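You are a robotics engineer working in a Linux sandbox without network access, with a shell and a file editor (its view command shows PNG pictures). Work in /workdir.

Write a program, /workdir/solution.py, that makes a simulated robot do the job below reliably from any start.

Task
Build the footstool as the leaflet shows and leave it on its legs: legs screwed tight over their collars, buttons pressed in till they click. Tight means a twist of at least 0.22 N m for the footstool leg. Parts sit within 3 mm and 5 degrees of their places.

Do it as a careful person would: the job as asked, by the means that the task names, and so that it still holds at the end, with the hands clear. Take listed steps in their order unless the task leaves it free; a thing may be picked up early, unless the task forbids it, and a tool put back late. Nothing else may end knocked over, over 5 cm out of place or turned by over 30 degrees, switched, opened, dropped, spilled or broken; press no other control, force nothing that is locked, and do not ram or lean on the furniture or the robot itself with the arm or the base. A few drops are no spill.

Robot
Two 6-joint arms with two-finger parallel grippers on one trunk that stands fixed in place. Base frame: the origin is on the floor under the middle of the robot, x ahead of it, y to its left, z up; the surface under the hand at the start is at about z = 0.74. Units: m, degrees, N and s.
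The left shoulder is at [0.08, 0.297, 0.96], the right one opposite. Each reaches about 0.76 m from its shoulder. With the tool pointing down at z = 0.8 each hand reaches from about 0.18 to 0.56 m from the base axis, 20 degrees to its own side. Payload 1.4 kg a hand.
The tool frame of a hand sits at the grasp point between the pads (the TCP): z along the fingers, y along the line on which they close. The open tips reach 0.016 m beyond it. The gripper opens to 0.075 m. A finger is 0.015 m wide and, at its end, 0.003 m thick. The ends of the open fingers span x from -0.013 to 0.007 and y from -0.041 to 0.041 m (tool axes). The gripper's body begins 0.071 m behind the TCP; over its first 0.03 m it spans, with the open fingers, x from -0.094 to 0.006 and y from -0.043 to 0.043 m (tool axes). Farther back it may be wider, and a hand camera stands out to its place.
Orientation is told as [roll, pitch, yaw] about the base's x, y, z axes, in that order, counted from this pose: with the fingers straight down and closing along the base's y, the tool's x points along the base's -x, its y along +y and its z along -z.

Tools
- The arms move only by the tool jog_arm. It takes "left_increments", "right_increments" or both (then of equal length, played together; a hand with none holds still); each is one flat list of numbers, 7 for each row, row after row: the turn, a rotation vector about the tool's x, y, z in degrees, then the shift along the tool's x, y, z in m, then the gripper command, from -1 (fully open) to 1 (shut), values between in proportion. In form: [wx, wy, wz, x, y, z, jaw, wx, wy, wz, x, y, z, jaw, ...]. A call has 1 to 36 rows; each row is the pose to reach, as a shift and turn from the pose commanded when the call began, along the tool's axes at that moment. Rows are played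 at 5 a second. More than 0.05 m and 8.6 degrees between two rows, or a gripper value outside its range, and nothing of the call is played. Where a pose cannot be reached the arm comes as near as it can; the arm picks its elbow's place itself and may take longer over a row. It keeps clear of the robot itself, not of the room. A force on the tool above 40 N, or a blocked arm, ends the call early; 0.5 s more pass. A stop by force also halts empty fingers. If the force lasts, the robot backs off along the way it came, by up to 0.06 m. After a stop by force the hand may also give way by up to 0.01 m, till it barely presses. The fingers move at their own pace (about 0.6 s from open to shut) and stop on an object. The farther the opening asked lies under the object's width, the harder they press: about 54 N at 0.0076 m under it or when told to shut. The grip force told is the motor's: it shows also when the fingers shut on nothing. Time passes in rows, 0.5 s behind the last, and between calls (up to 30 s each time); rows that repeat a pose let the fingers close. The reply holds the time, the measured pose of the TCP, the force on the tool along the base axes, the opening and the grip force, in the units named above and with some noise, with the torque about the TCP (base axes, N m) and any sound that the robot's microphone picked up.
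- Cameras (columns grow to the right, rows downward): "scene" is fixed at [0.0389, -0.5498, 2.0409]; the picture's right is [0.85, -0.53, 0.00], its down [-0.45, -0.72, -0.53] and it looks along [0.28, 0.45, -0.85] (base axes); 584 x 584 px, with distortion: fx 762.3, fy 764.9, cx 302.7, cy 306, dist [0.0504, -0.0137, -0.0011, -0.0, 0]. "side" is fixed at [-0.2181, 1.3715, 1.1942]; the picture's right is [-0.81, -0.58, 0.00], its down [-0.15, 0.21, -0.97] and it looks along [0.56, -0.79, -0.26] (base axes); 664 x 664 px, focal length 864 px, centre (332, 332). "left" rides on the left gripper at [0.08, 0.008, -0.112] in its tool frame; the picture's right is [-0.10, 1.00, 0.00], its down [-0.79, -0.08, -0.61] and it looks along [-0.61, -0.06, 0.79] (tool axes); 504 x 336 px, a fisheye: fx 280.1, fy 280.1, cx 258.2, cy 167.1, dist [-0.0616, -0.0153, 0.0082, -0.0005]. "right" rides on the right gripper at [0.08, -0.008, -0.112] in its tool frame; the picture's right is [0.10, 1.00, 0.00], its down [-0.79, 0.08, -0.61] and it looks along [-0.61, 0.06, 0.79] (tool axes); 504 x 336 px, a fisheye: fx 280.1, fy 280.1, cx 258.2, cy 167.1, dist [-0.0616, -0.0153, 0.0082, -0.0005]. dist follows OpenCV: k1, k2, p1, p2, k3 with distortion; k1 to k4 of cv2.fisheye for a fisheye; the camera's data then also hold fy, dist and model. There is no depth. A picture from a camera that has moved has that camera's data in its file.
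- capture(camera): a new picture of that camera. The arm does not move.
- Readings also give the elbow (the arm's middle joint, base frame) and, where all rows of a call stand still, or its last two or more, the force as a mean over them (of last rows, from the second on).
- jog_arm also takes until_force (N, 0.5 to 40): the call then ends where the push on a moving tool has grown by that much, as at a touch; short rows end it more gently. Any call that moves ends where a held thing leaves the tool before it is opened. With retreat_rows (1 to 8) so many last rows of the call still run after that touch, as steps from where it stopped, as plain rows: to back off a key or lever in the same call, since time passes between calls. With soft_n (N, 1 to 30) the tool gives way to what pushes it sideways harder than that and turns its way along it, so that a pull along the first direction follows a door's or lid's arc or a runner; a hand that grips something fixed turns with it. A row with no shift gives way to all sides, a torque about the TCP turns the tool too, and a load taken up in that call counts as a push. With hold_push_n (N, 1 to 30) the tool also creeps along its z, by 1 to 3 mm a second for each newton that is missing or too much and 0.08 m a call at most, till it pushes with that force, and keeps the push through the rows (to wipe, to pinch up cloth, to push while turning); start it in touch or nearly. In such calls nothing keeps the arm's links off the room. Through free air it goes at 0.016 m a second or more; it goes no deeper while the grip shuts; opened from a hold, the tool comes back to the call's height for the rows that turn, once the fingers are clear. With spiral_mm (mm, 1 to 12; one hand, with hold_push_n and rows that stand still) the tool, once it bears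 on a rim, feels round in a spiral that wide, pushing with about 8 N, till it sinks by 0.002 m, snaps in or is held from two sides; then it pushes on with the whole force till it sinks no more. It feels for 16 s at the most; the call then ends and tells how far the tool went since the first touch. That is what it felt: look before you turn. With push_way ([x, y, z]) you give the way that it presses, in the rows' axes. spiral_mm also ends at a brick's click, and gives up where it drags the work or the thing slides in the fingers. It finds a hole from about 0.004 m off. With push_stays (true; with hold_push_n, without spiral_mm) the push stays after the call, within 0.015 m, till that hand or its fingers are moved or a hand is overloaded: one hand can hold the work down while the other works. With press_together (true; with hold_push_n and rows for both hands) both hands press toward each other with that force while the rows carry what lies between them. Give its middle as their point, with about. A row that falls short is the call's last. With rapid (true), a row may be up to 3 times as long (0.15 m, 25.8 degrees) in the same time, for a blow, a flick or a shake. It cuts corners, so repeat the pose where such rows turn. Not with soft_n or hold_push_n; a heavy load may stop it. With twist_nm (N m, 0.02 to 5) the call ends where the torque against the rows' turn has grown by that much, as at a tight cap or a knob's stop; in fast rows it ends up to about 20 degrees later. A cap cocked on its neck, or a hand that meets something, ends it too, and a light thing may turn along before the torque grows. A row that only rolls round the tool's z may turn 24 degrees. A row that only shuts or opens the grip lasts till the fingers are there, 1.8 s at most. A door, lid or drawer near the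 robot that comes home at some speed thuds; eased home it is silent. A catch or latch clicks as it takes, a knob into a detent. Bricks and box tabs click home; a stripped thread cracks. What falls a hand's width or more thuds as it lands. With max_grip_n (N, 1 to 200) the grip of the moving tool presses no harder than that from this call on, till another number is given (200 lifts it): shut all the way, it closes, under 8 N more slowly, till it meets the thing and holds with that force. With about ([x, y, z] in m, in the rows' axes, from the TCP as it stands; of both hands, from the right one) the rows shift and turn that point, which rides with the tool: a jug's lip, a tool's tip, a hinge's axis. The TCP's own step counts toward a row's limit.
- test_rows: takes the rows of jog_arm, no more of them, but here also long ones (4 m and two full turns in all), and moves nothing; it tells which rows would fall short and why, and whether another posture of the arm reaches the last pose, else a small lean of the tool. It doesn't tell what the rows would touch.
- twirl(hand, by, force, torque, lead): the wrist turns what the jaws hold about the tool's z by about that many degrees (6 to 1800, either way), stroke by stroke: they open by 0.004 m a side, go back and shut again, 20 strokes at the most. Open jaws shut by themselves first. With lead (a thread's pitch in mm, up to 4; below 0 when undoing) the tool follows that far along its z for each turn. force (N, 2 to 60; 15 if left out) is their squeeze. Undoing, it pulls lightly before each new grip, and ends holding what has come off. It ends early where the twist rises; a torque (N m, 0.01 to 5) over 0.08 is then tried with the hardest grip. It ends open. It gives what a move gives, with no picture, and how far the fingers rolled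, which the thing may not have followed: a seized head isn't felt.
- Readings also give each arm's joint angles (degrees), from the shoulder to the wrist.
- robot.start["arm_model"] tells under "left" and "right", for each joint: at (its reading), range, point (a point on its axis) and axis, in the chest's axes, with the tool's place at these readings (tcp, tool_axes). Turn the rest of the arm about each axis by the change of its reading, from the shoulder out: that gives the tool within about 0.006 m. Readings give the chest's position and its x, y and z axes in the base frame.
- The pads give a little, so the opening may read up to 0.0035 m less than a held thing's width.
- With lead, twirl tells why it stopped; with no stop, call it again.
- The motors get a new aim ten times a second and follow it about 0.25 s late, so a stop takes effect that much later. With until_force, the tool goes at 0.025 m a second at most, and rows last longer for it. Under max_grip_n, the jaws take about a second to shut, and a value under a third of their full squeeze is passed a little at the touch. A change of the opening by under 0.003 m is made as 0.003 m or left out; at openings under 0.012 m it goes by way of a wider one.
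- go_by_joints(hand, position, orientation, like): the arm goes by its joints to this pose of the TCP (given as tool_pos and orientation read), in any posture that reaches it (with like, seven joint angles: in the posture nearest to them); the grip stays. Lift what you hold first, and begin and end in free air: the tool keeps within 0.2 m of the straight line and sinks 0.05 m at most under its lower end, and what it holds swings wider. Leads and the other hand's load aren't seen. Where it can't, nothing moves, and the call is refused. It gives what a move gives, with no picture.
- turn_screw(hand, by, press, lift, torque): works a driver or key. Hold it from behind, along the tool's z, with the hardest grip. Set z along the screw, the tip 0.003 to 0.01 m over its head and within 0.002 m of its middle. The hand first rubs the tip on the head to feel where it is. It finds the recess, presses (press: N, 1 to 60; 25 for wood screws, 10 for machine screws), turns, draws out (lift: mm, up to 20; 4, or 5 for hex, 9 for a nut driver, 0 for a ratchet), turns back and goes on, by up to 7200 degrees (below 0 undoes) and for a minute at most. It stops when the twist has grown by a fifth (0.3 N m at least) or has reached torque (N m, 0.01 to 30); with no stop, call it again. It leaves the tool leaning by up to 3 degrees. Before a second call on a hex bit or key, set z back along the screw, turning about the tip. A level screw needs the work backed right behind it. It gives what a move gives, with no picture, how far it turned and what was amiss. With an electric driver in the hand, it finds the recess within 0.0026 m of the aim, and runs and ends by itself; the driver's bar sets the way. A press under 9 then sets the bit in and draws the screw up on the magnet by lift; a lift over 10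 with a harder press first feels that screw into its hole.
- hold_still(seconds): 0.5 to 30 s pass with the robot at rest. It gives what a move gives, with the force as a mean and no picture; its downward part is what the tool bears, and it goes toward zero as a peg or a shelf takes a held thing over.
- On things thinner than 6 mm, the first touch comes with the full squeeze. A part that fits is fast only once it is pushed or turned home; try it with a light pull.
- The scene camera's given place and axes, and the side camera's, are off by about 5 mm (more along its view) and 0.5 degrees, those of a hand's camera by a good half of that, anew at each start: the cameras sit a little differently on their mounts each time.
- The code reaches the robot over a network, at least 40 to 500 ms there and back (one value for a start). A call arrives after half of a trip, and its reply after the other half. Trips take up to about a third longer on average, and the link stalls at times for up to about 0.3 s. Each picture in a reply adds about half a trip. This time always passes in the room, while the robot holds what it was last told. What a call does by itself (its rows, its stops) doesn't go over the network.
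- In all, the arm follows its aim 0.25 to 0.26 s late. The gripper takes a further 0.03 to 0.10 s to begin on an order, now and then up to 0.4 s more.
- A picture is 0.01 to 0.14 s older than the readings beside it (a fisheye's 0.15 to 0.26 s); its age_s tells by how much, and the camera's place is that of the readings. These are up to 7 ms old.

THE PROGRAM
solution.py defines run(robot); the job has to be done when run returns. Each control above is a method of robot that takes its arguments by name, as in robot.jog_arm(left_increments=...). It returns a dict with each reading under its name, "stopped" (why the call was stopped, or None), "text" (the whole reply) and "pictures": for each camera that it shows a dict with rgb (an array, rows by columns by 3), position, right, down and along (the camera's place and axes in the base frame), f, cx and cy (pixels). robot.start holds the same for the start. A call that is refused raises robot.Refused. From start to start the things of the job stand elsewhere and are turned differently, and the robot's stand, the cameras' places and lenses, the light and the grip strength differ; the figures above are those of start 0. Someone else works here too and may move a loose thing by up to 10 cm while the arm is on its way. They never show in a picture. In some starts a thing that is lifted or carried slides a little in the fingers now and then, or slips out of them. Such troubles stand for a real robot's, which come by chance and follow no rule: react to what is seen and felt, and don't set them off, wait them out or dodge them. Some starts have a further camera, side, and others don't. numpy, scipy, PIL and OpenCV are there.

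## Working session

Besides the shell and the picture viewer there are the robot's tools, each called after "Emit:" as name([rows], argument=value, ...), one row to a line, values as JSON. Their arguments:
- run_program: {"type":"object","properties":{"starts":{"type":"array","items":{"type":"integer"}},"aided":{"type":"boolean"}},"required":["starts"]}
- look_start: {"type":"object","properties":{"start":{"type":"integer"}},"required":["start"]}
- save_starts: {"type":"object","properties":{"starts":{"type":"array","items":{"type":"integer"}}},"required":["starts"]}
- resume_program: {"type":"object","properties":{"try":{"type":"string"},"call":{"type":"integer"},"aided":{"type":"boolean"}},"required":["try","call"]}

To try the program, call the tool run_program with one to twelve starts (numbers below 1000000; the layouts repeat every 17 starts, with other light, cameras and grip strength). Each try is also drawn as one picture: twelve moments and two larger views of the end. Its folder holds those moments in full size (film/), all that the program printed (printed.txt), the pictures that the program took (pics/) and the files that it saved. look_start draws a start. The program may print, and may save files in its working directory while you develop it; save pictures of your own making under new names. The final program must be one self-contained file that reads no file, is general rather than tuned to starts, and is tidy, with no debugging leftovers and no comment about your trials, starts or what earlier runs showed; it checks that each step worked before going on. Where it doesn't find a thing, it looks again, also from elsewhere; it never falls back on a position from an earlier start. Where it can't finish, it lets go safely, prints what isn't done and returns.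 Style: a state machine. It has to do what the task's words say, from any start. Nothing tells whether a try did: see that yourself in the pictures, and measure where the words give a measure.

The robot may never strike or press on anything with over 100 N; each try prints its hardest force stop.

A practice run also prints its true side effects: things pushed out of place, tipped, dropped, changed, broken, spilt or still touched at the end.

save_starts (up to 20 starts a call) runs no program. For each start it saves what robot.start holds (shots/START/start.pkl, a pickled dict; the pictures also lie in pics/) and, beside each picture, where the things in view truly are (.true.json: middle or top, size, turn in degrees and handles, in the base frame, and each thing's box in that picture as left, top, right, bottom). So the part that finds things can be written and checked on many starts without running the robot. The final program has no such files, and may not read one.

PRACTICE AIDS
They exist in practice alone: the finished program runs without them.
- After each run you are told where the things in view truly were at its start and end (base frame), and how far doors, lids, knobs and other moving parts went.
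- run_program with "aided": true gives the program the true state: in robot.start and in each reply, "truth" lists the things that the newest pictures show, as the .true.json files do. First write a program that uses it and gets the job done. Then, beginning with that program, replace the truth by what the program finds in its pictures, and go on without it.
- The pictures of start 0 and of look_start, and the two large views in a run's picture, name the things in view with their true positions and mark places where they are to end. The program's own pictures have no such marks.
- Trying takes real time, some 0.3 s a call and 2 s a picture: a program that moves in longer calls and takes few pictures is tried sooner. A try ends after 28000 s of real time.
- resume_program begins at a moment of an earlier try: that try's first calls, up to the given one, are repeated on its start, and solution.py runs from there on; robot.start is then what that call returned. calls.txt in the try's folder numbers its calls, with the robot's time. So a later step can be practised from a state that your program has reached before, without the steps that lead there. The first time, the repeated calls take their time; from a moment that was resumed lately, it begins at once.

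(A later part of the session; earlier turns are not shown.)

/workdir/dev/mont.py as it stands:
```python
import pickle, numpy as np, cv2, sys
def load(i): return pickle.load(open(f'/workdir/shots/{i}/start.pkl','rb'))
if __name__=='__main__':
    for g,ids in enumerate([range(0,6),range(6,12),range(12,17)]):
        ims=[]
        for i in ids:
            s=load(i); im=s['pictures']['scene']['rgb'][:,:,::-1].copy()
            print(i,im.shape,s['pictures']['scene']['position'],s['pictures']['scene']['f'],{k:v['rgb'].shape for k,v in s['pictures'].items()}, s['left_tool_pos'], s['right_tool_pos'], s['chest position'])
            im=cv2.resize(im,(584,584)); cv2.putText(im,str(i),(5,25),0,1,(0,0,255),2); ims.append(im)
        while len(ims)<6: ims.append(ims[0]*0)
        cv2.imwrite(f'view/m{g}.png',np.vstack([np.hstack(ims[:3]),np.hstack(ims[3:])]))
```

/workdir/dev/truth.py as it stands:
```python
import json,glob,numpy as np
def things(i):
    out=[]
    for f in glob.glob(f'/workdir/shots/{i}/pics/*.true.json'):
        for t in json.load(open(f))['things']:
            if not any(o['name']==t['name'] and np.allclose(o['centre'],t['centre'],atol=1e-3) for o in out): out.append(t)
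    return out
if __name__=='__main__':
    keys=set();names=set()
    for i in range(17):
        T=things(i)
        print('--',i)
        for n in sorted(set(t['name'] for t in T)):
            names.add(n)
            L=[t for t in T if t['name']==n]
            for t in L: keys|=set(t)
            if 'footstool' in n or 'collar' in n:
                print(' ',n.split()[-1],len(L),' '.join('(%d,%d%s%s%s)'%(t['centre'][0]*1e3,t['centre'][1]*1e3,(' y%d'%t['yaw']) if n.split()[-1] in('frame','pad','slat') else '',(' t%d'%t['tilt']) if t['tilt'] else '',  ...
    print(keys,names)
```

View /workdir/view/sides.png

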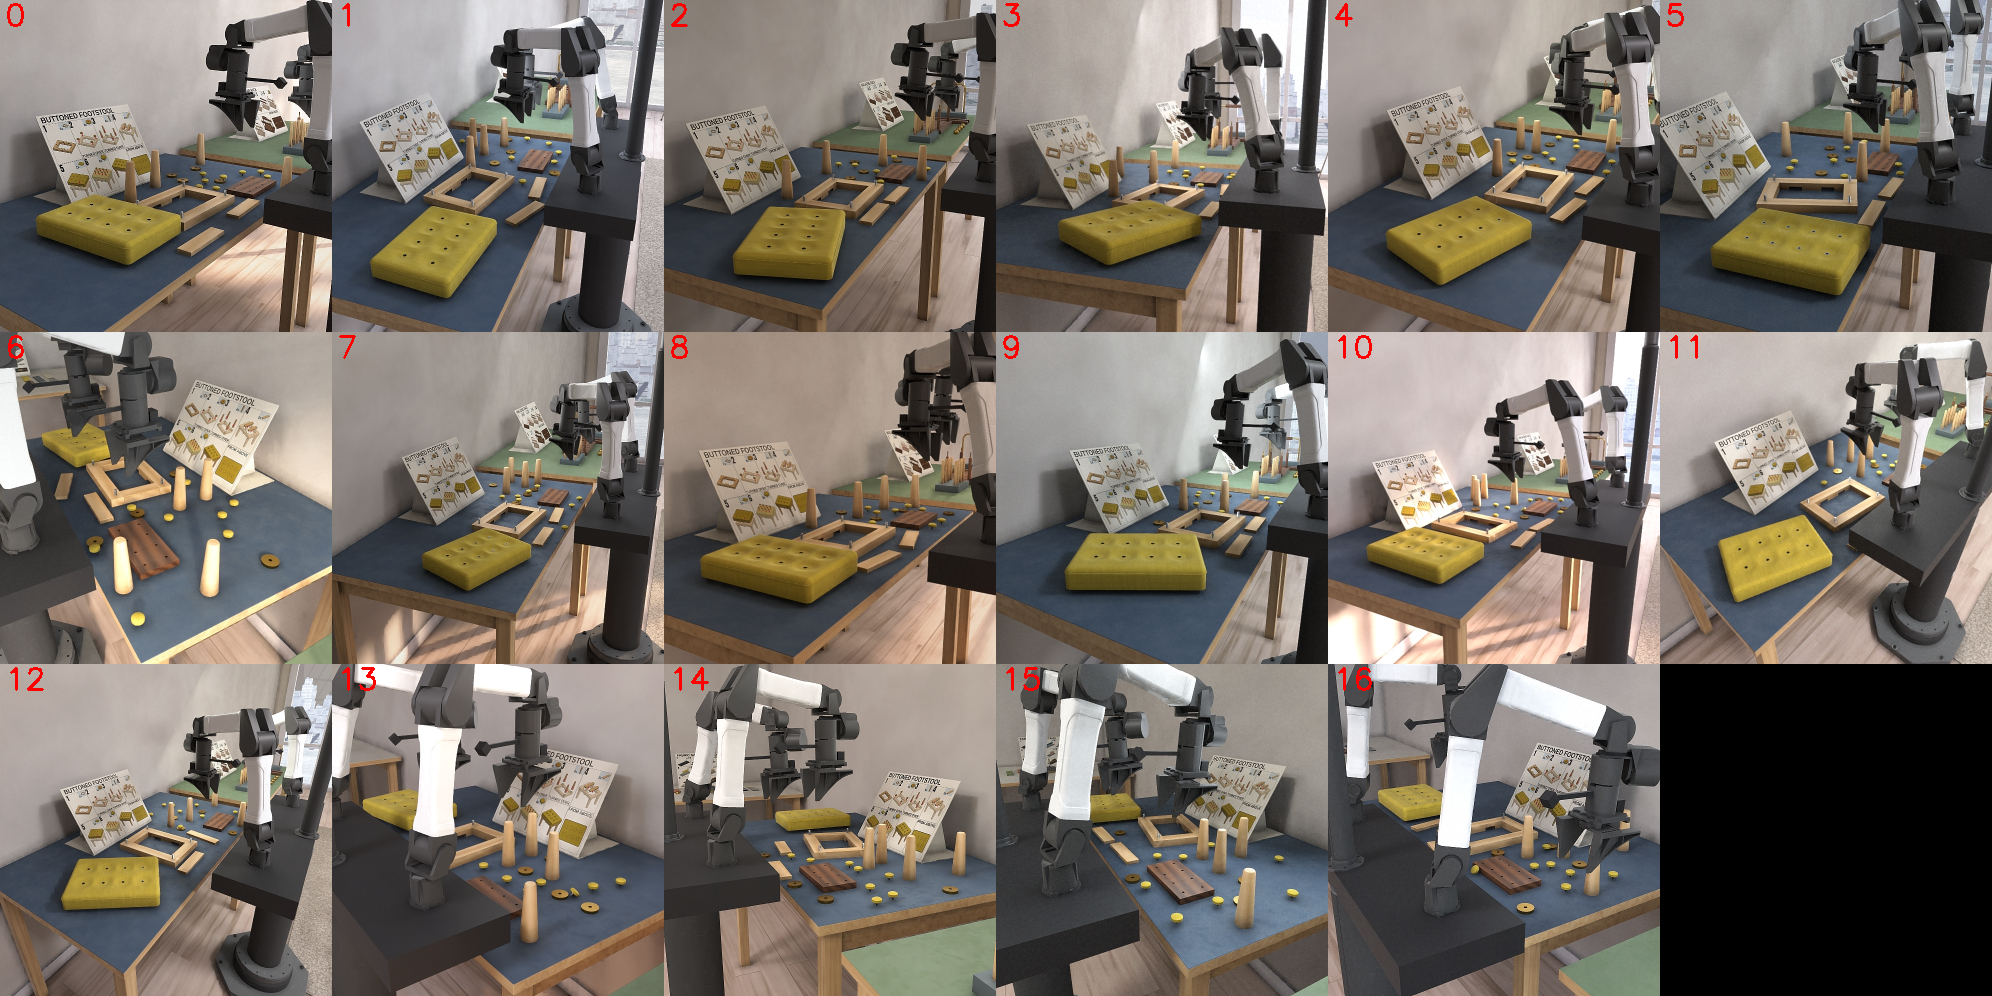

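```bash
cd /workdir && cat > solution.py <<'E'
import numpy as np, time, os, sys
from scipy.spatial.transform import Rotation as Rot
R0=np.diag([-1.,1,-1])
def ori(rpy): return Rot.from_euler('xyz',rpy,degrees=True).as_matrix()@R0
def run(robot):
    print(os.getcwd(), sys.version, [a for a in dir(robot) if not a.startswith('_')])
    s=robot.start
    st={'p':np.array(s['left_tool_pos']),'R':ori(s['left_orientation'])}
    def mv(p,rpy,jaw=-1,**k):
        p=np.array(p);R=ori(rpy)
        d=st['R'].T@(p-st['p']); w=np.degrees(Rot.from_matrix(st['R'].T@R).as_rotvec())
        n=int(max(np.linalg.norm(d)/.03,np.linalg.norm(w)/6))+1
        rows=[]
        for i in range(1,n+1): rows+= list(w*i/n)+list(d*i/n)+[jaw]
        rows=[float(x) for x in rows]
        t=robot.test_rows(left_increments=rows); print('TEST',t)
        t0=time.time()
        r=robot.jog_arm(left_increments=rows,**k)
        st['p']=p;st['R']=R
        print('want',p,rpy,time.time()-t0); print(r['text']); print([k for k in r], list(r['pictures']))
        return r
    mv([.45,.3,1.0],[0,0,0])
    t0=time.time();r=robot.capture(camera='left');print(r['text'],list(r),time.time()-t0, r.get('truth'))
    mv([.58,.3,1.0],[0,-20,0]); robot.capture(camera='left')
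    mv([.68,.36,.98],[0,-35,0]); robot.capture(camera='left')
    mv([.68,.22,.98],[0,-35,0]); robot.capture(camera='left')
    mv([.68,.22,.90],[0,-35,0]); robot.capture(camera='left')
    mv([.68,.36,.90],[0,-35,0]); robot.capture(camera='left')
    robot.capture(camera='scene');robot.capture(camera='side')
E
```

```text
(no output)
```

Emit:
run_program(starts=[0], aided=true)

```text
start 0: the program ran to its end; ended at 12 s after 20 calls; force stops 0; side effects: none; picture: runs/002_start0/film.png
truly, at the start (base frame, m): footstool frame middle [0.456, 0.343, 0.762], turned -91.0 degrees; leg collar middle [0.611, 0.11, 0.744], turned -1.0 degrees; leg collar middle [0.661, -0.061, 0.744], turned 50.0 degrees; leg collar middle [0.5, 0.032, 0.744], turned -95.0 degrees; leg collar middle [0.681, 0.077, 0.744], turned 32.0 degrees; footstool slat middle [0.284, 0.518, 0.746], turned 0.0 degrees; footstool slat middle [0.303, 0.245, 0.746], turned -178.0 degrees; footstool pad middle [0.493, 0.625, 0.767], turned 2.0 degrees; footstool leg middle [0.621, 0.389, 0.805], turned 129.0 degrees; footstool leg middle [0.694, -0.149, 0.805], turned -124.0 degrees; footstool leg middle [0.254, 0.033, 0.805], turned 136.0 degrees; footstool leg middle [0.656, 0.216, 0.805], turned -62.0 degrees; footstool button middle [0.47, -0.09, 0.751], turned 74.0 degrees; footstool button middle [0.418, -0.139, 0.751], turned 122.0 degrees; footstool button middle [0.507, 0.166, 0.751], turned -121.0 degrees; footstool button middle [0.451, 0.148, 0.751], turned 149.0 degrees
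truly, at the end (base frame, m): footstool frame middle [0.456, 0.343, 0.762], turned -91.0 degrees; leg collar middle [0.611, 0.11, 0.744], turned -1.0 degrees; leg collar middle [0.661, -0.061, 0.744], turned 50.0 degrees; leg collar middle [0.5, 0.032, 0.744], turned -95.0 degrees; leg collar middle [0.681, 0.077, 0.744], turned 32.0 degrees; footstool slat middle [0.284, 0.518, 0.746], turned 0.0 degrees; footstool slat middle [0.303, 0.245, 0.746], turned -178.0 degrees; footstool pad middle [0.493, 0.625, 0.767], turned 2.0 degrees; footstool leg middle [0.621, 0.389, 0.805], turned 129.0 degrees; footstool leg middle [0.694, -0.149, 0.805], turned -124.0 degrees; footstool leg middle [0.254, 0.033, 0.805], turned 136.0 degrees; footstool leg middle [0.656, 0.216, 0.805], turned -62.0 degrees; footstool button middle [0.47, -0.09, 0.751], turned 74.0 degrees; footstool button middle [0.418, -0.139, 0.751], turned 122.0 degrees; footstool button middle [0.507, 0.166, 0.751], turned -121.0 degrees; footstool button middle [0.451, 0.148, 0.751], turned 149.0 degrees
: 2.0, 'tilt': 0, 'foot_top_z': [0.74, 0.795]}, {'name': 'footstool leg', 'centre': [0.621, 0.389, 0.805], 'size': [0.038, 0.038, 0.13], 'yaw': 129.0, 'tilt': 0, 'foot_top_z': [0.74, 0.87]}, {'name': 'footstool leg', 'centre': [0.694, -0.149, 0.805], 'size': [0.038, 0.038, 0.13], 'yaw': -124.0, 'tilt': 0, 'foot_top_z': [0.74, 0.87]}, {'name': 'footstool leg', 'centre': [0.254, 0.033, 0.805], 'size': [0.038, 0.038, 0.13], 'yaw': 136.0, 'tilt': 0, 'foot_top_z': [0.74, 0.87]}, {'name': 'footstool leg', 'centre': [0.656, 0.216, 0.805], 'size': [0.038, 0.038, 0.13], 'yaw': -62.0, 'tilt': 0, 'foot_top_z': [0.74, 0.87]}, {'name': 'footstool button', 'centre': [0.47, -0.09, 0.751], 'size': [0.026, 0.026, 0.022],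 'yaw': 74.0, 'tilt': 0, 'foot_top_z': [0.74, 0.762]}, {'name': 'footstool button', 'centre': [0.418, -0.139, 0.751], 'size': [0.026, 0.026, 0.022], 'yaw': 122.0, 'tilt': 0, 'foot_top_z': [0.74, 0.762]}, {'name': 'footstool button', 'centre': [0.507, 0.166, 0.751], 'size': [0.026, 0.026, 0.022], 'yaw': -121.0, 'tilt': 0, 'foot_top_z': [0.74, 0.762]}, {'name': 'footstool button', 'centre': [0.451, 0.148, 0.751], 'size': [0.026, 0.026, 0.022], 'yaw': 149.0, 'tilt': 0, 'foot_top_z': [0.74, 0.762]}], 'pictures': {}}
want [0.68 0.36 0.9 ] [0, -35, 0] 1.0939719676971436
time: 11.2
left_tool_pos: [0.5887, 0.397, 0.9092]
left_orientation: [0.7, -28.4, 1.3]
left_contact_force: [-4.8, -1.1, -2.2]
left_ft_torque: [-0.05, -0.04, 0.02]
left_grip_width: 0.0751
left_grip_force: 0.1
left_joint angles: [-10.9, 46.0, 0.0, 58.1, 47.6, 86.1, -8.4]
left_elbow: [0.2659, 0.3399, 1.1432]
right_tool_pos: [0.3045, -0.3843, 0.9587]
right_orientation: [-0.3, 1.1, -0.5]
right_contact_force: [0.7, -0.2, 0.9]
right_ft_torque: [0.0, 0.04, 0.01]
right_grip_width: 0.0751
right_grip_force: 0.0
right_joint angles: [-16.0, 7.3, 0.0, 101.8, 71.9, 90.6, -15.5]
right_elbow: [0.1109, -0.3148, 1.222]
left joints allow a turn about the tool's z of: [110.0, -130.0]
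chest position: [0.0001, -0.0, 0.9601]
chest axes: [[1.0, 0.0, 0.0], [0.0, 1.0, 0.0], [0.0, 0.0, 1.0]]
['stopped', 'text', 'time', 'left_tool_pos', 'left_orientation', 'left_contact_force', 'left_ft_torque', 'left_grip_width', 'left_grip_force', 'left_joint angles', 'left_elbow', 'right_tool_pos', 'right_orientation', 'right_contact_force', 'right_ft_torque', 'right_grip_width', 'right_grip_force', 'right_joint angles', 'right_elbow', "left joints allow a turn about the tool's z of", 'chest position', 'chest axes', 'truth', 'pictures'] []
```

```bash
cd /workdir && ls -R runs/002_start0 | head -60; cat runs/002_start0/calls.txt | cut -c1-200; sed -e "s/'truth': .*//; s/\[{'name'.*//" runs/002_start0/printed.txt | grep -v '^right_\|^chest\|elbow\|grip_' | cut -c1-700 | head -70
```

```text
runs/002_start0:
calls.txt
film
film.png
pics
printed.txt
solution.py

runs/002_start0/film:
00_0s.png
01_0s.png
02_6s.png
03_6s.png
04_6s.png
05_11s.png
06_11s.png
07_12s.png
08_12s.png
09_12s.png
10_12s.png
11_12s.png

runs/002_start0/pics:
000_left.json
000_left.png
000_right.json
000_right.png
000_scene.json
000_scene.png
000_side.json
000_side.png
003_left.json
003_left.png
006_left.json
006_left.png
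010_left.json
010_left.png
013_left.json
013_left.png
016_left.json
016_left.png
020_left.json
020_left.png
021_scene.json
021_scene.png
022_side.json
022_side.png
1 0.1 s test_rows
2 2.0 s jog_arm
3 2.2 s capture
4 2.4 s test_rows
5 4.1 s jog_arm
6 4.2 s capture
7 4.5 s test_rows
8 5.7 s jog_arm
9 5.9 s capture
10 6.1 s test_rows
11 7.4 s jog_arm
12 7.5 s capture
13 7.8 s test_rows
14 9.2 s jog_arm
15 9.3 s capture
16 9.6 s test_rows
17 11.2 s jog_arm
18 11.4 s capture
19 11.6 s capture
20 11.8 s capture
/workdir/runs/002_start0 3.13.15 (main, Aug  5 2026, 12:25:43) [GCC 15.3.0] ['Refused', 'start']
TEST {'stopped': None, 'text': 'left hand would fall short: row 5, 6 (row 5: joint 4 at its end (1 is at the shoulder); short by 0.009 m and 0.0 degrees; no clear posture reaches the last pose from here; it does with the tool turned by [11.0, -11.0, 0.0] degrees about the base axes)', 'left hand would fall short': 'row 5, 6 (row 5: joint 4 at its end (1 is at the shoulder); short by 0.009 m and 0.0 degrees; no clear posture reaches the last pose from here; it does with the tool turned by [11.0, -11.0, 0.0] degrees about the base axes)', 
want [0.45 0.3  1.  ] [0, 0, 0] 1.6322131156921387
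time: 2.0
left_tool_pos: [0.4219, 0.2904, 0.999]
left_orientation: [0.5, -1.5, 0.3]
left_contact_force: [-4.6, -0.1, -2.8]
left_ft_torque: [0.02, -0.07, 0.04]
left_joint angles: [1.6, 30.2, 0.0, 61.5, 86.7, 90.6, 1.8]
left hand out of reach, approached as far as the arm can: row 6 (row 6: joint 4 at its end (1 is at the shoulder); short by 0.028 m and 0.0 degrees)
left joints allow a turn about the tool's z of: [120.0, -120.0]
taken ['stopped', 'text', 'taken', 'truth', 'pictures'] 2.1480138301849365 
TEST {'stopped': None, 'text': 'every row is in reach', 'every row is in reach': '', 
want [0.58 0.3  1.  ] [0, -20, 0] 1.5374977588653564
time: 4.1
left_tool_pos: [0.5438, 0.2917, 1.0037]
left_orientation: [0.2, -19.3, 0.2]
left_contact_force: [-3.6, 0.3, -1.7]
left_ft_torque: [-0.01, 0.08, 0.05]
left_joint angles: [1.1, 49.4, 0.0, 27.8, 83.5, 90.7, 1.2]
left joints allow a turn about the tool's z of: [120.0, -120.0]
TEST {'stopped': None, 'text': "left hand would fall short: row 2, 3, 4 (row 2: the arm can't take that pose from this posture; short by 0.021 m and 2.0 degrees; no clear posture reaches the last pose from here; it does with the tool turned by [9.0, -11.0, 6.0] degrees about the base axes)", 'left hand would fall short': "row 2, 3, 4 (row 2: the arm can't take that pose from this posture; short by 0.021 m and 2.0 degrees; no clear posture reaches the last pose from here; it does with the tool turned by [9.0, -11.0, 6.0] degrees about the base axes)", 
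want [0.68 0.36 0.98] [0, -35, 0] 0.9114401340484619
time: 5.7
left_tool_pos: [0.5948, 0.3225, 0.989]
left_orientation: [0.4, -27.3, 0.6]
left_contact_force: [-2.7, -0.4, 0.0]
left_ft_torque: [0.01, 0.05, 0.06]
left_joint angles: [-2.4, 57.8, 0.0, 17.1, 77.9, 89.6, -1.6]
left hand out of reach, approached as far as the arm can: row 3 (row 3: the arm can't take that pose from this posture; short by 0.032 m and 4.0 degrees)
left joints allow a turn about the tool's z of: [20.0, -30.0]
TEST {'stopped': None, 'text': "left hand would fall short: row 4, 5 (row 4: the arm can't take that pose from this posture; short by 0.028 m and 0.0 degrees; no clear posture reaches the last pose from here; it does with the tool turned by [9.0, -11.0, 5.0] degrees about the base axes)", 'left hand would fall short': "row 4, 5 (row 4: the arm can't take that pose from this posture; short by 0.028 m and 0.0 degrees; no clear posture reaches the last pose from here; it does with the tool turned by [9.0, -11.0, 5.0] degrees about the base axes)", 
want [0.68 0.22 0.98] [0, -35, 0] 1.2879056930541992
time: 7.4
left_tool_pos: [0.6004, 0.2539, 0.994]
left_orientation: [-0.5, -29.4, -0.9]
left_contact_force: [-1.3, -0.1, 0.7]
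left_ft_torque: [-0.02, -0.06, -0.02]
left_joint angles: [5.1, 58.2, 0.0, 15.6, 76.9, 91.6, 3.6]
left hand out of reach, approached as far as the arm can: row 3 (row 3: the arm can't take that pose from this posture; short by 0.019 m and 0.0 degrees)
left joints allow a turn about the tool's z of: [120.0, -110.0]
TEST {'stopped': None, 'text': 'every row is in reach', 'every row is in reach': '', 
want [0.68 0.22 0.9 ] [0, -35, 0] 1.1327943801879883
time: 9.2
left_tool_pos: [0.5818, 0.2566, 0.892]
left_orientation: [0.2, -24.3, -0.7]
left_contact_force: [7.0, -1.7, 0.0]
left_ft_torque: [0.0, 0.08, -0.04]
left_joint angles: [5.0, 46.9, 0.0, 59.4, 49.4, 92.0, 4.0]
left joints allow a turn about the tool's z of: [120.0, -110.0]
TEST {'stopped': None, 'text': 'every row is in reach', 'every row is in reach': '', 
want [0.68 0.36 0.9 ] [0, -35, 0] 1.0939719676971436
time: 11.2
left_tool_pos: [0.5887, 0.397, 0.9092]
left_orientation: [0.7, -28.4, 1.3]
left_contact_force: [-4.8, -1.1, -2.2]
left_ft_torque: [-0.05, -0.04, 0.02]
left_joint angles: [-10.9, 46.0, 0.0, 58.1, 47.6, 86.1, -8.4]
left joints allow a turn about the tool's z of: [110.0, -130.0]
```

View /workdir/runs/002_start0/film.png

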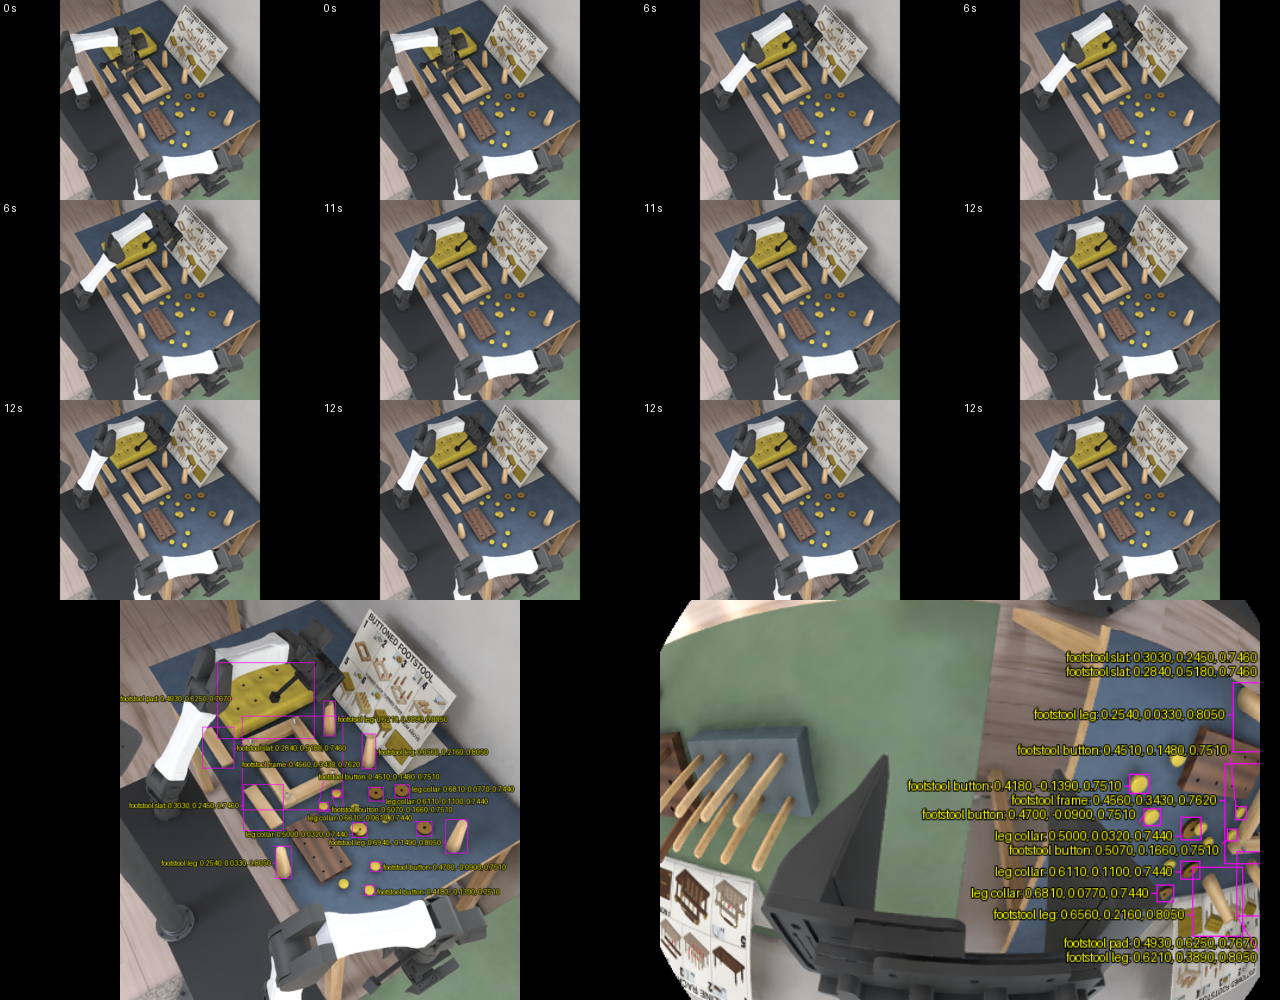

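```bash
cd /workdir && python3 - <<'E'
import cv2,numpy as np
a=[cv2.imread(f'runs/002_start0/pics/{n}_left.png') for n in ('010','016')]
a=[cv2.resize(x[::-1,::-1],None,fx=2,fy=2,interpolation=cv2.INTER_CUBIC) for x in a]
cv2.imwrite('view/a.png',np.vstack(a))
import sys; sys.path.insert(0,'dev')
from mont import load
im=load(2)['pictures']['scene']['rgb'][:,:,::-1]
im2=load(13)['pictures']['scene']['rgb'][:,:,::-1]
H=cv2.getPerspectiveTransform(np.float32([[68,170],[194,79],[275,213],[185,337]]),np.float32([[0,0],[1200,0],[1200,850],[0,850]]))
cv2.imwrite('view/b.png',cv2.warpPerspective(im2,H,(1200,850),flags=cv2.INTER_CUBIC))
E
```

```text
(no output)
```

View /workdir/view/a.png

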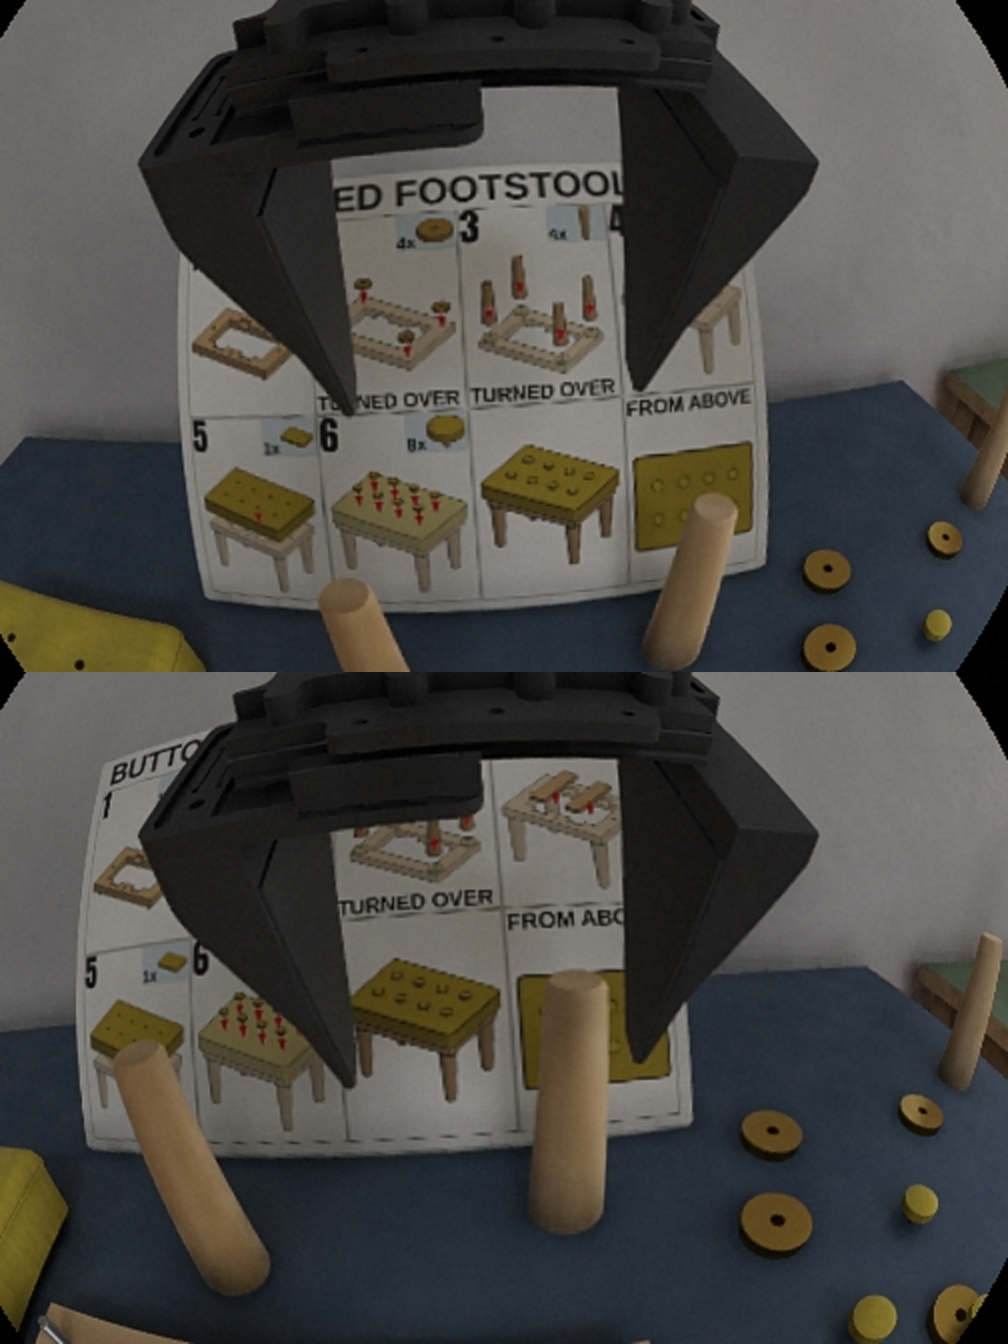

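View /workdir/view/b.png

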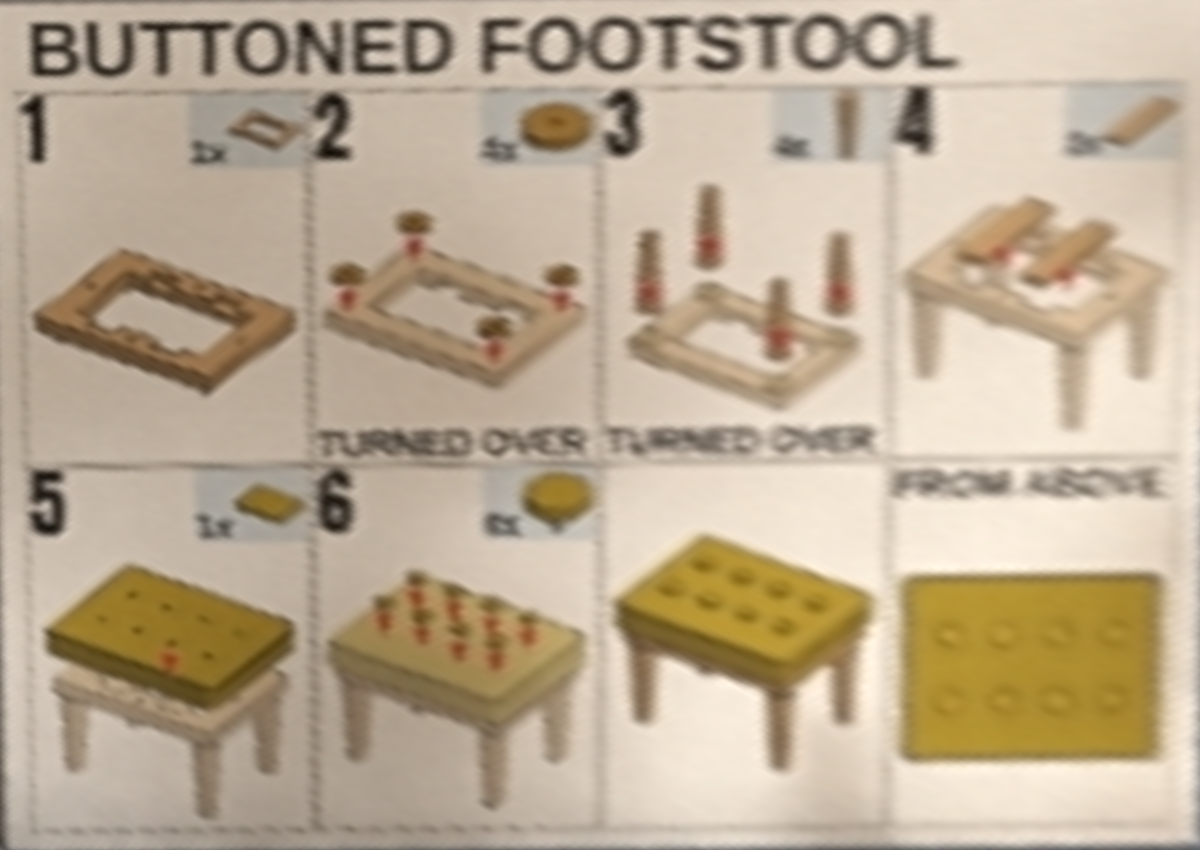

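```bash
cd /workdir && python3 - <<'E'
import sys; sys.path.insert(0,'dev')
from mont import load
import numpy as np
from scipy.spatial.transform import Rotation as Rot
np.set_printoptions(precision=5,suppress=True,linewidth=150)
def conf(m,q):
    P=np.array(m['point']);A=np.array(m['axis']);t=np.array(m['tcp']);X=np.array(m['tool_axes'])
    for j in range(7):
        if j==2: continue
        R=Rot.from_rotvec(A[j]/np.linalg.norm(A[j])*np.radians(q[j]-m['at'][j])).as_matrix();o=P[j].copy()
        P[j+1:]=(P[j+1:]-o)@R.T+o;A[j+1:]=A[j+1:]@R.T;t=R@(t-o)+o;X=X@R.T
    return np.vstack([P,A,t,X])
for h in('left','right'):
    L=np.array([conf(load(i)['arm_model'][h],[0,0,0,90,90,90,0]) for i in range(17)])
    print(h);print(np.hstack([L.mean(0),L.std(0)]))
m=load(0)['arm_model']['left']
print(conf(m,[-10.9, 46.0, 0.0, 58.1, 47.6, 86.1, -8.4])[14],[0.5887, 0.397, 0.9092-.96])
print(conf(m,[5.1, 58.2, 0.0, 15.6, 76.9, 91.6, 3.6])[14],[0.6004, 0.2539, 0.994-.96])
for i in range(17):
    s=load(i);o=[]
    for h in('left','right'):
        p=s['pictures'][h];R=Rot.from_euler('xyz',s[h+'_orientation'],degrees=True).as_matrix()@np.diag([-1.,1,-1])
        o+=[np.round(R.T@(p['position']-s[h+'_tool_pos']),4),np.round(R.T@p['along'],3),p['f'],p['cx'],p['cy']]
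    print(i,*o)
E
```

```text
left
[[ 0.06     0.3     -0.0409   0.       0.       0.     ]
 [ 0.08     0.29998 -0.       0.00003  0.00002  0.     ]
 [ 0.08     0.29998 -0.       0.00003  0.00002  0.     ]
 [ 0.08001  0.29998  0.264    0.00002  0.00003  0.00003]
 [ 0.32501  0.29998  0.32401  0.00003  0.00003  0.00003]
 [ 0.36451  0.3      0.25001  0.00003  0.00003  0.00004]
 [ 0.32499  0.30001  0.21471  0.00004  0.00002  0.00003]
 [ 0.       0.      -1.       0.       0.       0.     ]
 [ 0.00002  1.       0.       0.00006  0.00003  0.     ]
 [ 0.       0.       0.       0.       0.       0.     ]
 [ 0.00002  1.      -0.       0.00006  0.00003  0.     ]
 [ 0.00002  1.      -0.       0.00006  0.00003  0.     ]
 [ 1.      -0.00003 -0.00001  0.00003  0.00004  0.0001 ]
 [ 0.00001  0.00002  0.99999  0.0001   0.00005  0.00003]
 [ 0.28099  0.29998  0.08369  0.00003  0.00003  0.00004]
 [-1.00001  0.00002  0.00001  0.00003  0.00008  0.0001 ]
 [-0.00001  1.      -0.00002  0.00008  0.00003  0.00004]
 [-0.00001 -0.00002 -0.99999  0.0001   0.00005  0.00003]]
right
[[ 0.06    -0.3     -0.0409   0.       0.       0.     ]
 [ 0.08001 -0.29996 -0.       0.00002  0.00002  0.     ]
 [ 0.08001 -0.29996 -0.       0.00002  0.00002  0.     ]
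 [ 0.08    -0.29998  0.264    0.00003  0.00003  0.00003]
 [ 0.325   -0.29996  0.32399  0.00004  0.00003  0.00003]
 [ 0.3645  -0.30001  0.25001  0.00003  0.00003  0.00004]
 [ 0.32501 -0.29999  0.2147   0.00003  0.00003  0.00004]
 [ 0.       0.       1.       0.       0.       0.     ]
 [-0.00002  1.00001  0.       0.00004  0.00003  0.     ]
 [ 0.       0.       0.       0.       0.       0.     ]
 [-0.00002  1.00001  0.       0.00004  0.00003  0.     ]
 [-0.00002  1.00001  0.       0.00004  0.00003  0.     ]
 [-1.      -0.00001 -0.00002  0.00003  0.00003  0.00007]
 [ 0.00002  0.00003 -1.       0.00008  0.00004  0.00003]
 [ 0.281   -0.29999  0.08371  0.00003  0.00004  0.00003]
 [-1.      -0.00002 -0.00003  0.00003  0.00006  0.00007]
 [-0.00001  1.       0.00002  0.00005  0.00003  0.00005]
 [ 0.00002  0.00003 -1.       0.00008  0.00004  0.00003]]
[ 0.58899  0.39689 -0.0504 ] [0.5887, 0.397, -0.050799999999999956]
[0.6002  0.25368 0.03397] [0.6004, 0.2539, 0.03400000000000003]
0 [ 0.08    0.0073 -0.111 ] [-0.609 -0.058  0.791] 280.1 258.2 167.1 [ 0.0804 -0.0072 -0.112 ] [-0.609  0.061  0.791] 280.1 258.2 167.1
1 [ 0.0797  0.0073 -0.1111] [-0.608 -0.06   0.791] 280.1 258.2 167.1 [ 0.0804 -0.0076 -0.1118] [-0.607  0.059  0.792] 280.1 258.2 167.1
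2 [ 0.0801  0.008  -0.1108] [-0.61  -0.059  0.79 ] 280.1 258.2 167.1 [ 0.0793 -0.0078 -0.1119] [-0.61  0.06  0.79] 280.1 258.2 167.1
3 [ 0.08    0.0083 -0.1112] [-0.609 -0.06   0.791] 280.1 258.2 167.1 [ 0.08   -0.0081 -0.1119] [-0.608  0.06   0.791] 280.1 258.2 167.1
4 [ 0.0807  0.008  -0.111 ] [-0.609 -0.06   0.791] 280.1 258.2 167.1 [ 0.0795 -0.0079 -0.1119] [-0.61  0.06  0.79] 280.1 258.2 167.1
5 [ 0.0804  0.0083 -0.1109] [-0.609 -0.06   0.791] 280.1 258.2 167.1 [ 0.0795 -0.0085 -0.1117] [-0.61  0.06  0.79] 280.1 258.2 167.1
6 [ 0.0801  0.0083 -0.1111] [-0.609 -0.06   0.791] 280.1 258.2 167.1 [ 0.0801 -0.0082 -0.1119] [-0.61   0.059  0.79 ] 280.1 258.2 167.1
7 [ 0.0802  0.0075 -0.111 ] [-0.609 -0.058  0.791] 280.1 258.2 167.1 [ 0.0797 -0.0077 -0.112 ] [-0.608  0.061  0.792] 280.1 258.2 167.1
8 [ 0.0802  0.0079 -0.1112] [-0.61 -0.06  0.79] 280.1 258.2 167.1 [ 0.0798 -0.0081 -0.112 ] [-0.609  0.058  0.791] 280.1 258.2 167.1
9 [ 0.0804  0.0079 -0.111 ] [-0.609 -0.061  0.791] 280.1 258.2 167.1 [ 0.0795 -0.0076 -0.112 ] [-0.608  0.058  0.792] 280.1 258.2 167.1
10 [ 0.0798  0.0083 -0.1113] [-0.607 -0.058  0.792] 280.1 258.2 167.1 [ 0.08   -0.0085 -0.1117] [-0.607  0.06   0.793] 280.1 258.2 167.1
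11 [ 0.0802  0.0082 -0.1108] [-0.61  -0.058  0.791] 280.1 258.2 167.1 [ 0.0801 -0.0084 -0.1116] [-0.61   0.059  0.791] 280.1 258.2 167.1
12 [ 0.0795  0.008  -0.1111] [-0.608 -0.06   0.791] 280.1 258.2 167.1 [ 0.0802 -0.0081 -0.1118] [-0.609  0.059  0.791] 280.1 258.2 167.1
13 [ 0.0799  0.0084 -0.1113] [-0.609 -0.061  0.791] 280.1 258.2 167.1 [ 0.0798 -0.0082 -0.1118] [-0.61   0.058  0.79 ] 280.1 258.2 167.1
14 [ 0.0805  0.0079 -0.1112] [-0.609 -0.061  0.791] 280.1 258.2 167.1 [ 0.0799 -0.0071 -0.1119] [-0.609  0.057  0.791] 280.1 258.2 167.1
15 [ 0.0791  0.0082 -0.1096] [-0.608 -0.059  0.791] 280.1 258.2 167.1 [ 0.08   -0.0082 -0.1118] [-0.609  0.061  0.791] 280.1 258.2 167.1
16 [ 0.0804  0.0079 -0.1108] [-0.61 -0.06  0.79] 280.1 258.2 167.1 [ 0.0801 -0.0073 -0.1116] [-0.61  0.06  0.79] 280.1 258.2 167.1
```

Emit:
save_starts(starts=[17,18,29,33,1000,1001,1002,1003])

```text
shots/17: start.pkl, pics/000_scene.true.json, pics/000_right.true.json, pics/000_left.true.json, pics/000_side.true.json
shots/18: start.pkl, pics/000_scene.true.json, pics/000_right.true.json, pics/000_left.true.json, pics/000_side.true.json
shots/29: start.pkl, pics/000_scene.true.json, pics/000_right.true.json, pics/000_left.true.json, pics/000_side.true.json
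shots/33: start.pkl, pics/000_scene.true.json, pics/000_right.true.json, pics/000_left.true.json, pics/000_side.true.json
shots/1000: start.pkl, pics/000_scene.true.json, pics/000_right.true.json, pics/000_left.true.json, pics/000_side.true.json
shots/1001: start.pkl, pics/000_scene.true.json, pics/000_right.true.json, pics/000_left.true.json, pics/000_side.true.json
shots/1002: start.pkl, pics/000_scene.true.json, pics/000_right.true.json, pics/000_left.true.json, pics/000_side.true.json
shots/1003: start.pkl, pics/000_scene.true.json, pics/000_right.true.json, pics/000_left.true.json, pics/000_side.true.json
```

```bash
cd /workdir && python3 - <<'E'
import sys; sys.path.insert(0,'dev')
from mont import load
from truth import things
import numpy as np
for i in (0,17,1003,1,18,12,29,16,33,1002,14,1000):
    T=things(i);s=load(i)
    print(i,[t['centre'][:2] for t in T if t['name'] in('footstool frame','footstool leg','footstool pad')],s['pictures']['scene']['position'],s['pictures']['scene']['f'],s['pictures'].get('side',{}).get('position'))
E
```

```text
0 [[0.456, 0.343], [0.493, 0.625], [0.621, 0.389], [0.694, -0.149], [0.254, 0.033], [0.656, 0.216]] [ 0.0389 -0.5498  2.0409] 762.3 [-0.2181  1.3715  1.1942]
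17 [[0.456, 0.343], [0.493, 0.625], [0.621, 0.389], [0.694, -0.149], [0.254, 0.033], [0.656, 0.216]] [-0.064  -0.3653  1.65  ] 643.5 [-0.0721  1.3809  1.4015]
1003 [[0.456, 0.343], [0.493, 0.625], [0.621, 0.389], [0.694, -0.149], [0.254, 0.033], [0.656, 0.216]] [-0.0734  1.2509  1.6465] 768.1 [-0.3205  1.7434  1.345 ]
1 [[0.472, 0.217], [0.41, 0.593], [0.501, -0.241], [0.553, 0.024], [0.552, -0.123], [0.628, -0.189]] [ 0.7178 -0.1897  2.2018] 728.8 [-0.0487  1.4364  1.4281]
18 [[0.472, 0.217], [0.41, 0.593], [0.501, -0.241], [0.553, 0.024], [0.552, -0.123], [0.628, -0.189]] [0.0887 0.9096 1.642 ] 548.3 [0.0714 1.4821 1.3913]
12 [[0.498, 0.231], [0.469, 0.541], [0.568, 0.016], [0.495, -0.381], [0.52, -0.098], [0.264, -0.183]] [ 0.1562 -0.5004  1.8002] 595.1 [-0.0684  1.0517  1.3276]
29 [[0.498, 0.231], [0.469, 0.541], [0.568, 0.016], [0.495, -0.381], [0.52, -0.098], [0.264, -0.183]] [-0.0098 -1.202   1.1413] 733.6 [0.2747 1.2195 1.0881]
16 [[0.48, 0.225], [0.403, 0.652], [0.504, 0.027], [0.598, -0.032], [0.798, -0.086], [0.508, -0.251]] [-0.1381  1.2126  1.7521] 700.6 [-0.2647 -1.0115  1.3068]
33 [[0.48, 0.225], [0.404, 0.652], [0.504, 0.027], [0.598, -0.032], [0.798, -0.086], [0.508, -0.251]] [ 0.625  -0.5638  1.5691] 635.1 [ 0.1361 -0.7254  1.2115]
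1002 [[0.48, 0.225], [0.403, 0.652], [0.504, 0.027], [0.598, -0.032], [0.798, -0.086], [0.508, -0.251]] [-0.0801  1.3401  1.6092] 750.2 [ 0.6311 -0.8178  1.2716]
14 [[0.537, 0.109], [0.598, 0.501], [0.603, -0.126], [0.598, -0.295], [0.539, -0.156], [0.76, -0.32]] [ 0.7121 -0.6975  1.6378] 627.0 [-0.0768 -1.2684  1.1552]
1000 [[0.537, 0.109], [0.598, 0.501], [0.603, -0.126], [0.598, -0.295], [0.539, -0.156], [0.76, -0.32]] [ 0.2427 -0.7733  1.5989] 520.9 [-0.0131  1.4204  1.2821]
```

```bash
cd /workdir && cat > dev/kin.py <<'E'
import numpy as np, cv2, pickle, time
from scipy.spatial.transform import Rotation
FLIP = np.diag([-1.0, 1.0, -1.0])
SIDE = {"left": 1.0, "right": -1.0}
WRIST_TO_TCP = np.array([-0.044, 0.0, -0.1663])
LOW = np.radians([-148, -88, -76.2, -178, -88, -118])
HIGH = np.radians([148, 118, 85, -2, 88, 118])
def rx(a):
    c, s = np.cos(a), np.sin(a)
    return np.array([[1, 0, 0], [0, c, -s], [0, s, c]])
def ry(a):
    c, s = np.cos(a), np.sin(a)
    return np.array([[c, 0, s], [0, 1, 0], [-s, 0, c]])
def rz(a):
    c, s = np.cos(a), np.sin(a)
    return np.array([[c, -s, 0], [s, c, 0], [0, 0, 1]])
def rot(v): return Rotation.from_rotvec(v).as_matrix()
def rotvec(R): return Rotation.from_matrix(R).as_rotvec()
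def from_rpy(rpy): return Rotation.from_euler('xyz', rpy, degrees=True).as_matrix()
def to_rpy(R): return Rotation.from_matrix(R).as_euler('xyz', degrees=True)
def chain(hand, q):
    base = np.array([0.06, 0.3 * SIDE[hand], 0.96])
    A = rz(q[0])
    shoulder = base + A @ [0.02, 0, 0]
    elbow = shoulder + A @ ry(q[1]) @ [0, 0, 0.264]
    fore = elbow + A @ ry(q[1] + q[2]) @ [0.245, 0, 0.06]
    P = A @ ry(q[1] + q[2] + q[3])
    wrist = fore + P @ [0, 0, -0.074]
    R = P @ rx(q[4]) @ rz(q[5])
    points = np.array([base, shoulder, elbow, fore, wrist, wrist])
    axes = np.array([[0, 0, 1], A[:, 1], A[:, 1], A[:, 1], P[:, 0], R[:, 2]])
    return wrist + R @ WRIST_TO_TCP, R, points, axes
def fk(hand, q): return chain(hand, q)[:2]
def jac(hand, q):
    p, R, pts, ax = chain(hand, q)
    return np.vstack([np.cross(ax, p - pts).T, ax.T])
def ik(hand, p, R):
    w = p - R @ WRIST_TO_TCP - [0.06, 0.3 * SIDE[hand], 0.96]
    a = np.arctan2(w[1], w[0])
    M = rz(-a) @ R
    e = np.arcsin(np.clip(-M[1, 2], -1, 1))
    phi = np.arctan2(M[0, 2], M[2, 2])
    f = np.arctan2(M[1, 0], M[1, 1])
    r = np.hypot(w[0], w[1]) - 0.02 + 0.074 * np.sin(phi)
    z = w[2] + 0.074 * np.cos(phi)
    l1, l2 = 0.264, np.hypot(0.245, 0.06)
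    k = (r * r + z * z - l1 * l1 - l2 * l2) / (2 * l1 * l2)
    if abs(k) > 1: return None
    bend = np.arccos(k)
    b = np.arctan2(r, z) - np.arctan2(l2 * np.sin(bend), l1 + l2 * k)
    c = bend - np.arctan2(0.245, 0.06)
    return np.array([a, b, c, phi - b - c, e, f])
def ok(q, m=4, mb=18):
    if q is None: return False
    return bool(np.all(q > LOW + np.radians([m,m,mb,m,m,m])) and np.all(q < HIGH - np.radians(m)))
def qread(r, hand):
    j = r[hand + '_joint angles']; s = SIDE[hand]
    return np.radians([-s * j[0], j[1], j[3] - 90, j[4] - 90, s * (j[5] - 90), s * j[6]])
E
cat dev/kin.py > solution.py; cat >> solution.py <<'E'

def run(robot):
    np.set_printoptions(precision=4,suppress=True,linewidth=160)
    rng=np.random.default_rng(int(robot.start['pictures']['scene']['f']*10))
    s=robot.start; log=[('start',None,None,s)]
    cmd={h:(np.array(s[h+'_tool_pos']),from_rpy(s[h+'_orientation'])) for h in SIDE}
    def goq(h,q,hold=2,jaw=-1,tag='mv',n=None):
        p0,R0=cmd[h]; q0=ik(h,p0,R0)
        p1,R1=fk(h,q)
        n=n or int(max(np.linalg.norm(p1-p0)/.03,np.degrees(np.linalg.norm(rotvec(R0.T@R1)))/6.5))+1
        rows=[]
        for i in list(range(1,n+1))+[n]*hold:
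            p,R=fk(h,q0+(q-q0)*i/n)
            rows+=list(FLIP@np.degrees(rotvec(R0.T@R)))+list(FLIP@R0.T@(p-p0))+[jaw]
        r=robot.jog_arm(**{h+'_increments':[float(x) for x in rows]})
        cmd[h]=(p1,R1); log.append((tag,h,q.copy(),r))
        if r['stopped'] or 'reach' in r['text']: print(r['text'])
        return r
    def cap(c):
        r=robot.capture(camera=c); log.append(('cap',c,None,r))
    T=s['truth']; fr=[t for t in T if t['name']=='footstool frame'][0]['centre']
    t0=time.time()
    for h in SIDE:
        goq(h,ik(h,np.array([.22,.48*SIDE[h],1.0]),rz(.8*SIDE[h])))
    cap('scene');cap('side')
    for h in SIDE:
        k=0
        while k<22:
            c=np.array([fr[0],fr[1]-(.1 if h=='left' else .32),0])
            p=c+[rng.uniform(-.2,.15),rng.uniform(-.2,.2),rng.uniform(.905,1.0)]
            R=from_rpy([rng.uniform(-25,25),rng.uniform(-30,25),rng.uniform(-80,80)])
            q=ik(h,p,R)
            if not ok(q) or np.degrees(np.linalg.norm(rotvec(cmd[h][1].T@R)))>150: continue
            k+=1; goq(h,q); cap(h)
        q=ik(h,np.array([.42,.15*SIDE[h],.92]),np.eye(3)); goq(h,q)
        for j in range(6):
            for d in [.5,1,1.5,2,3,4,3.5,3,2.5,2,1,0,-1,-2,0]:
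                qq=q.copy();qq[j]+=np.radians(d)*(.5 if j<3 else 1); goq(h,qq,hold=0,tag='j%d'%j)
        goq(h,ik(h,np.array([.22,.48*SIDE[h],1.0]),rz(.8*SIDE[h])))
    print('real',time.time()-t0, t0)
    pickle.dump(log,open('log.pkl','wb'))
E
(for i in 1 2 3; do sleep 40; top -b -n1 | head -14; done > /tmp/top.txt 2>&1 &)
```

```text
(no output)
```

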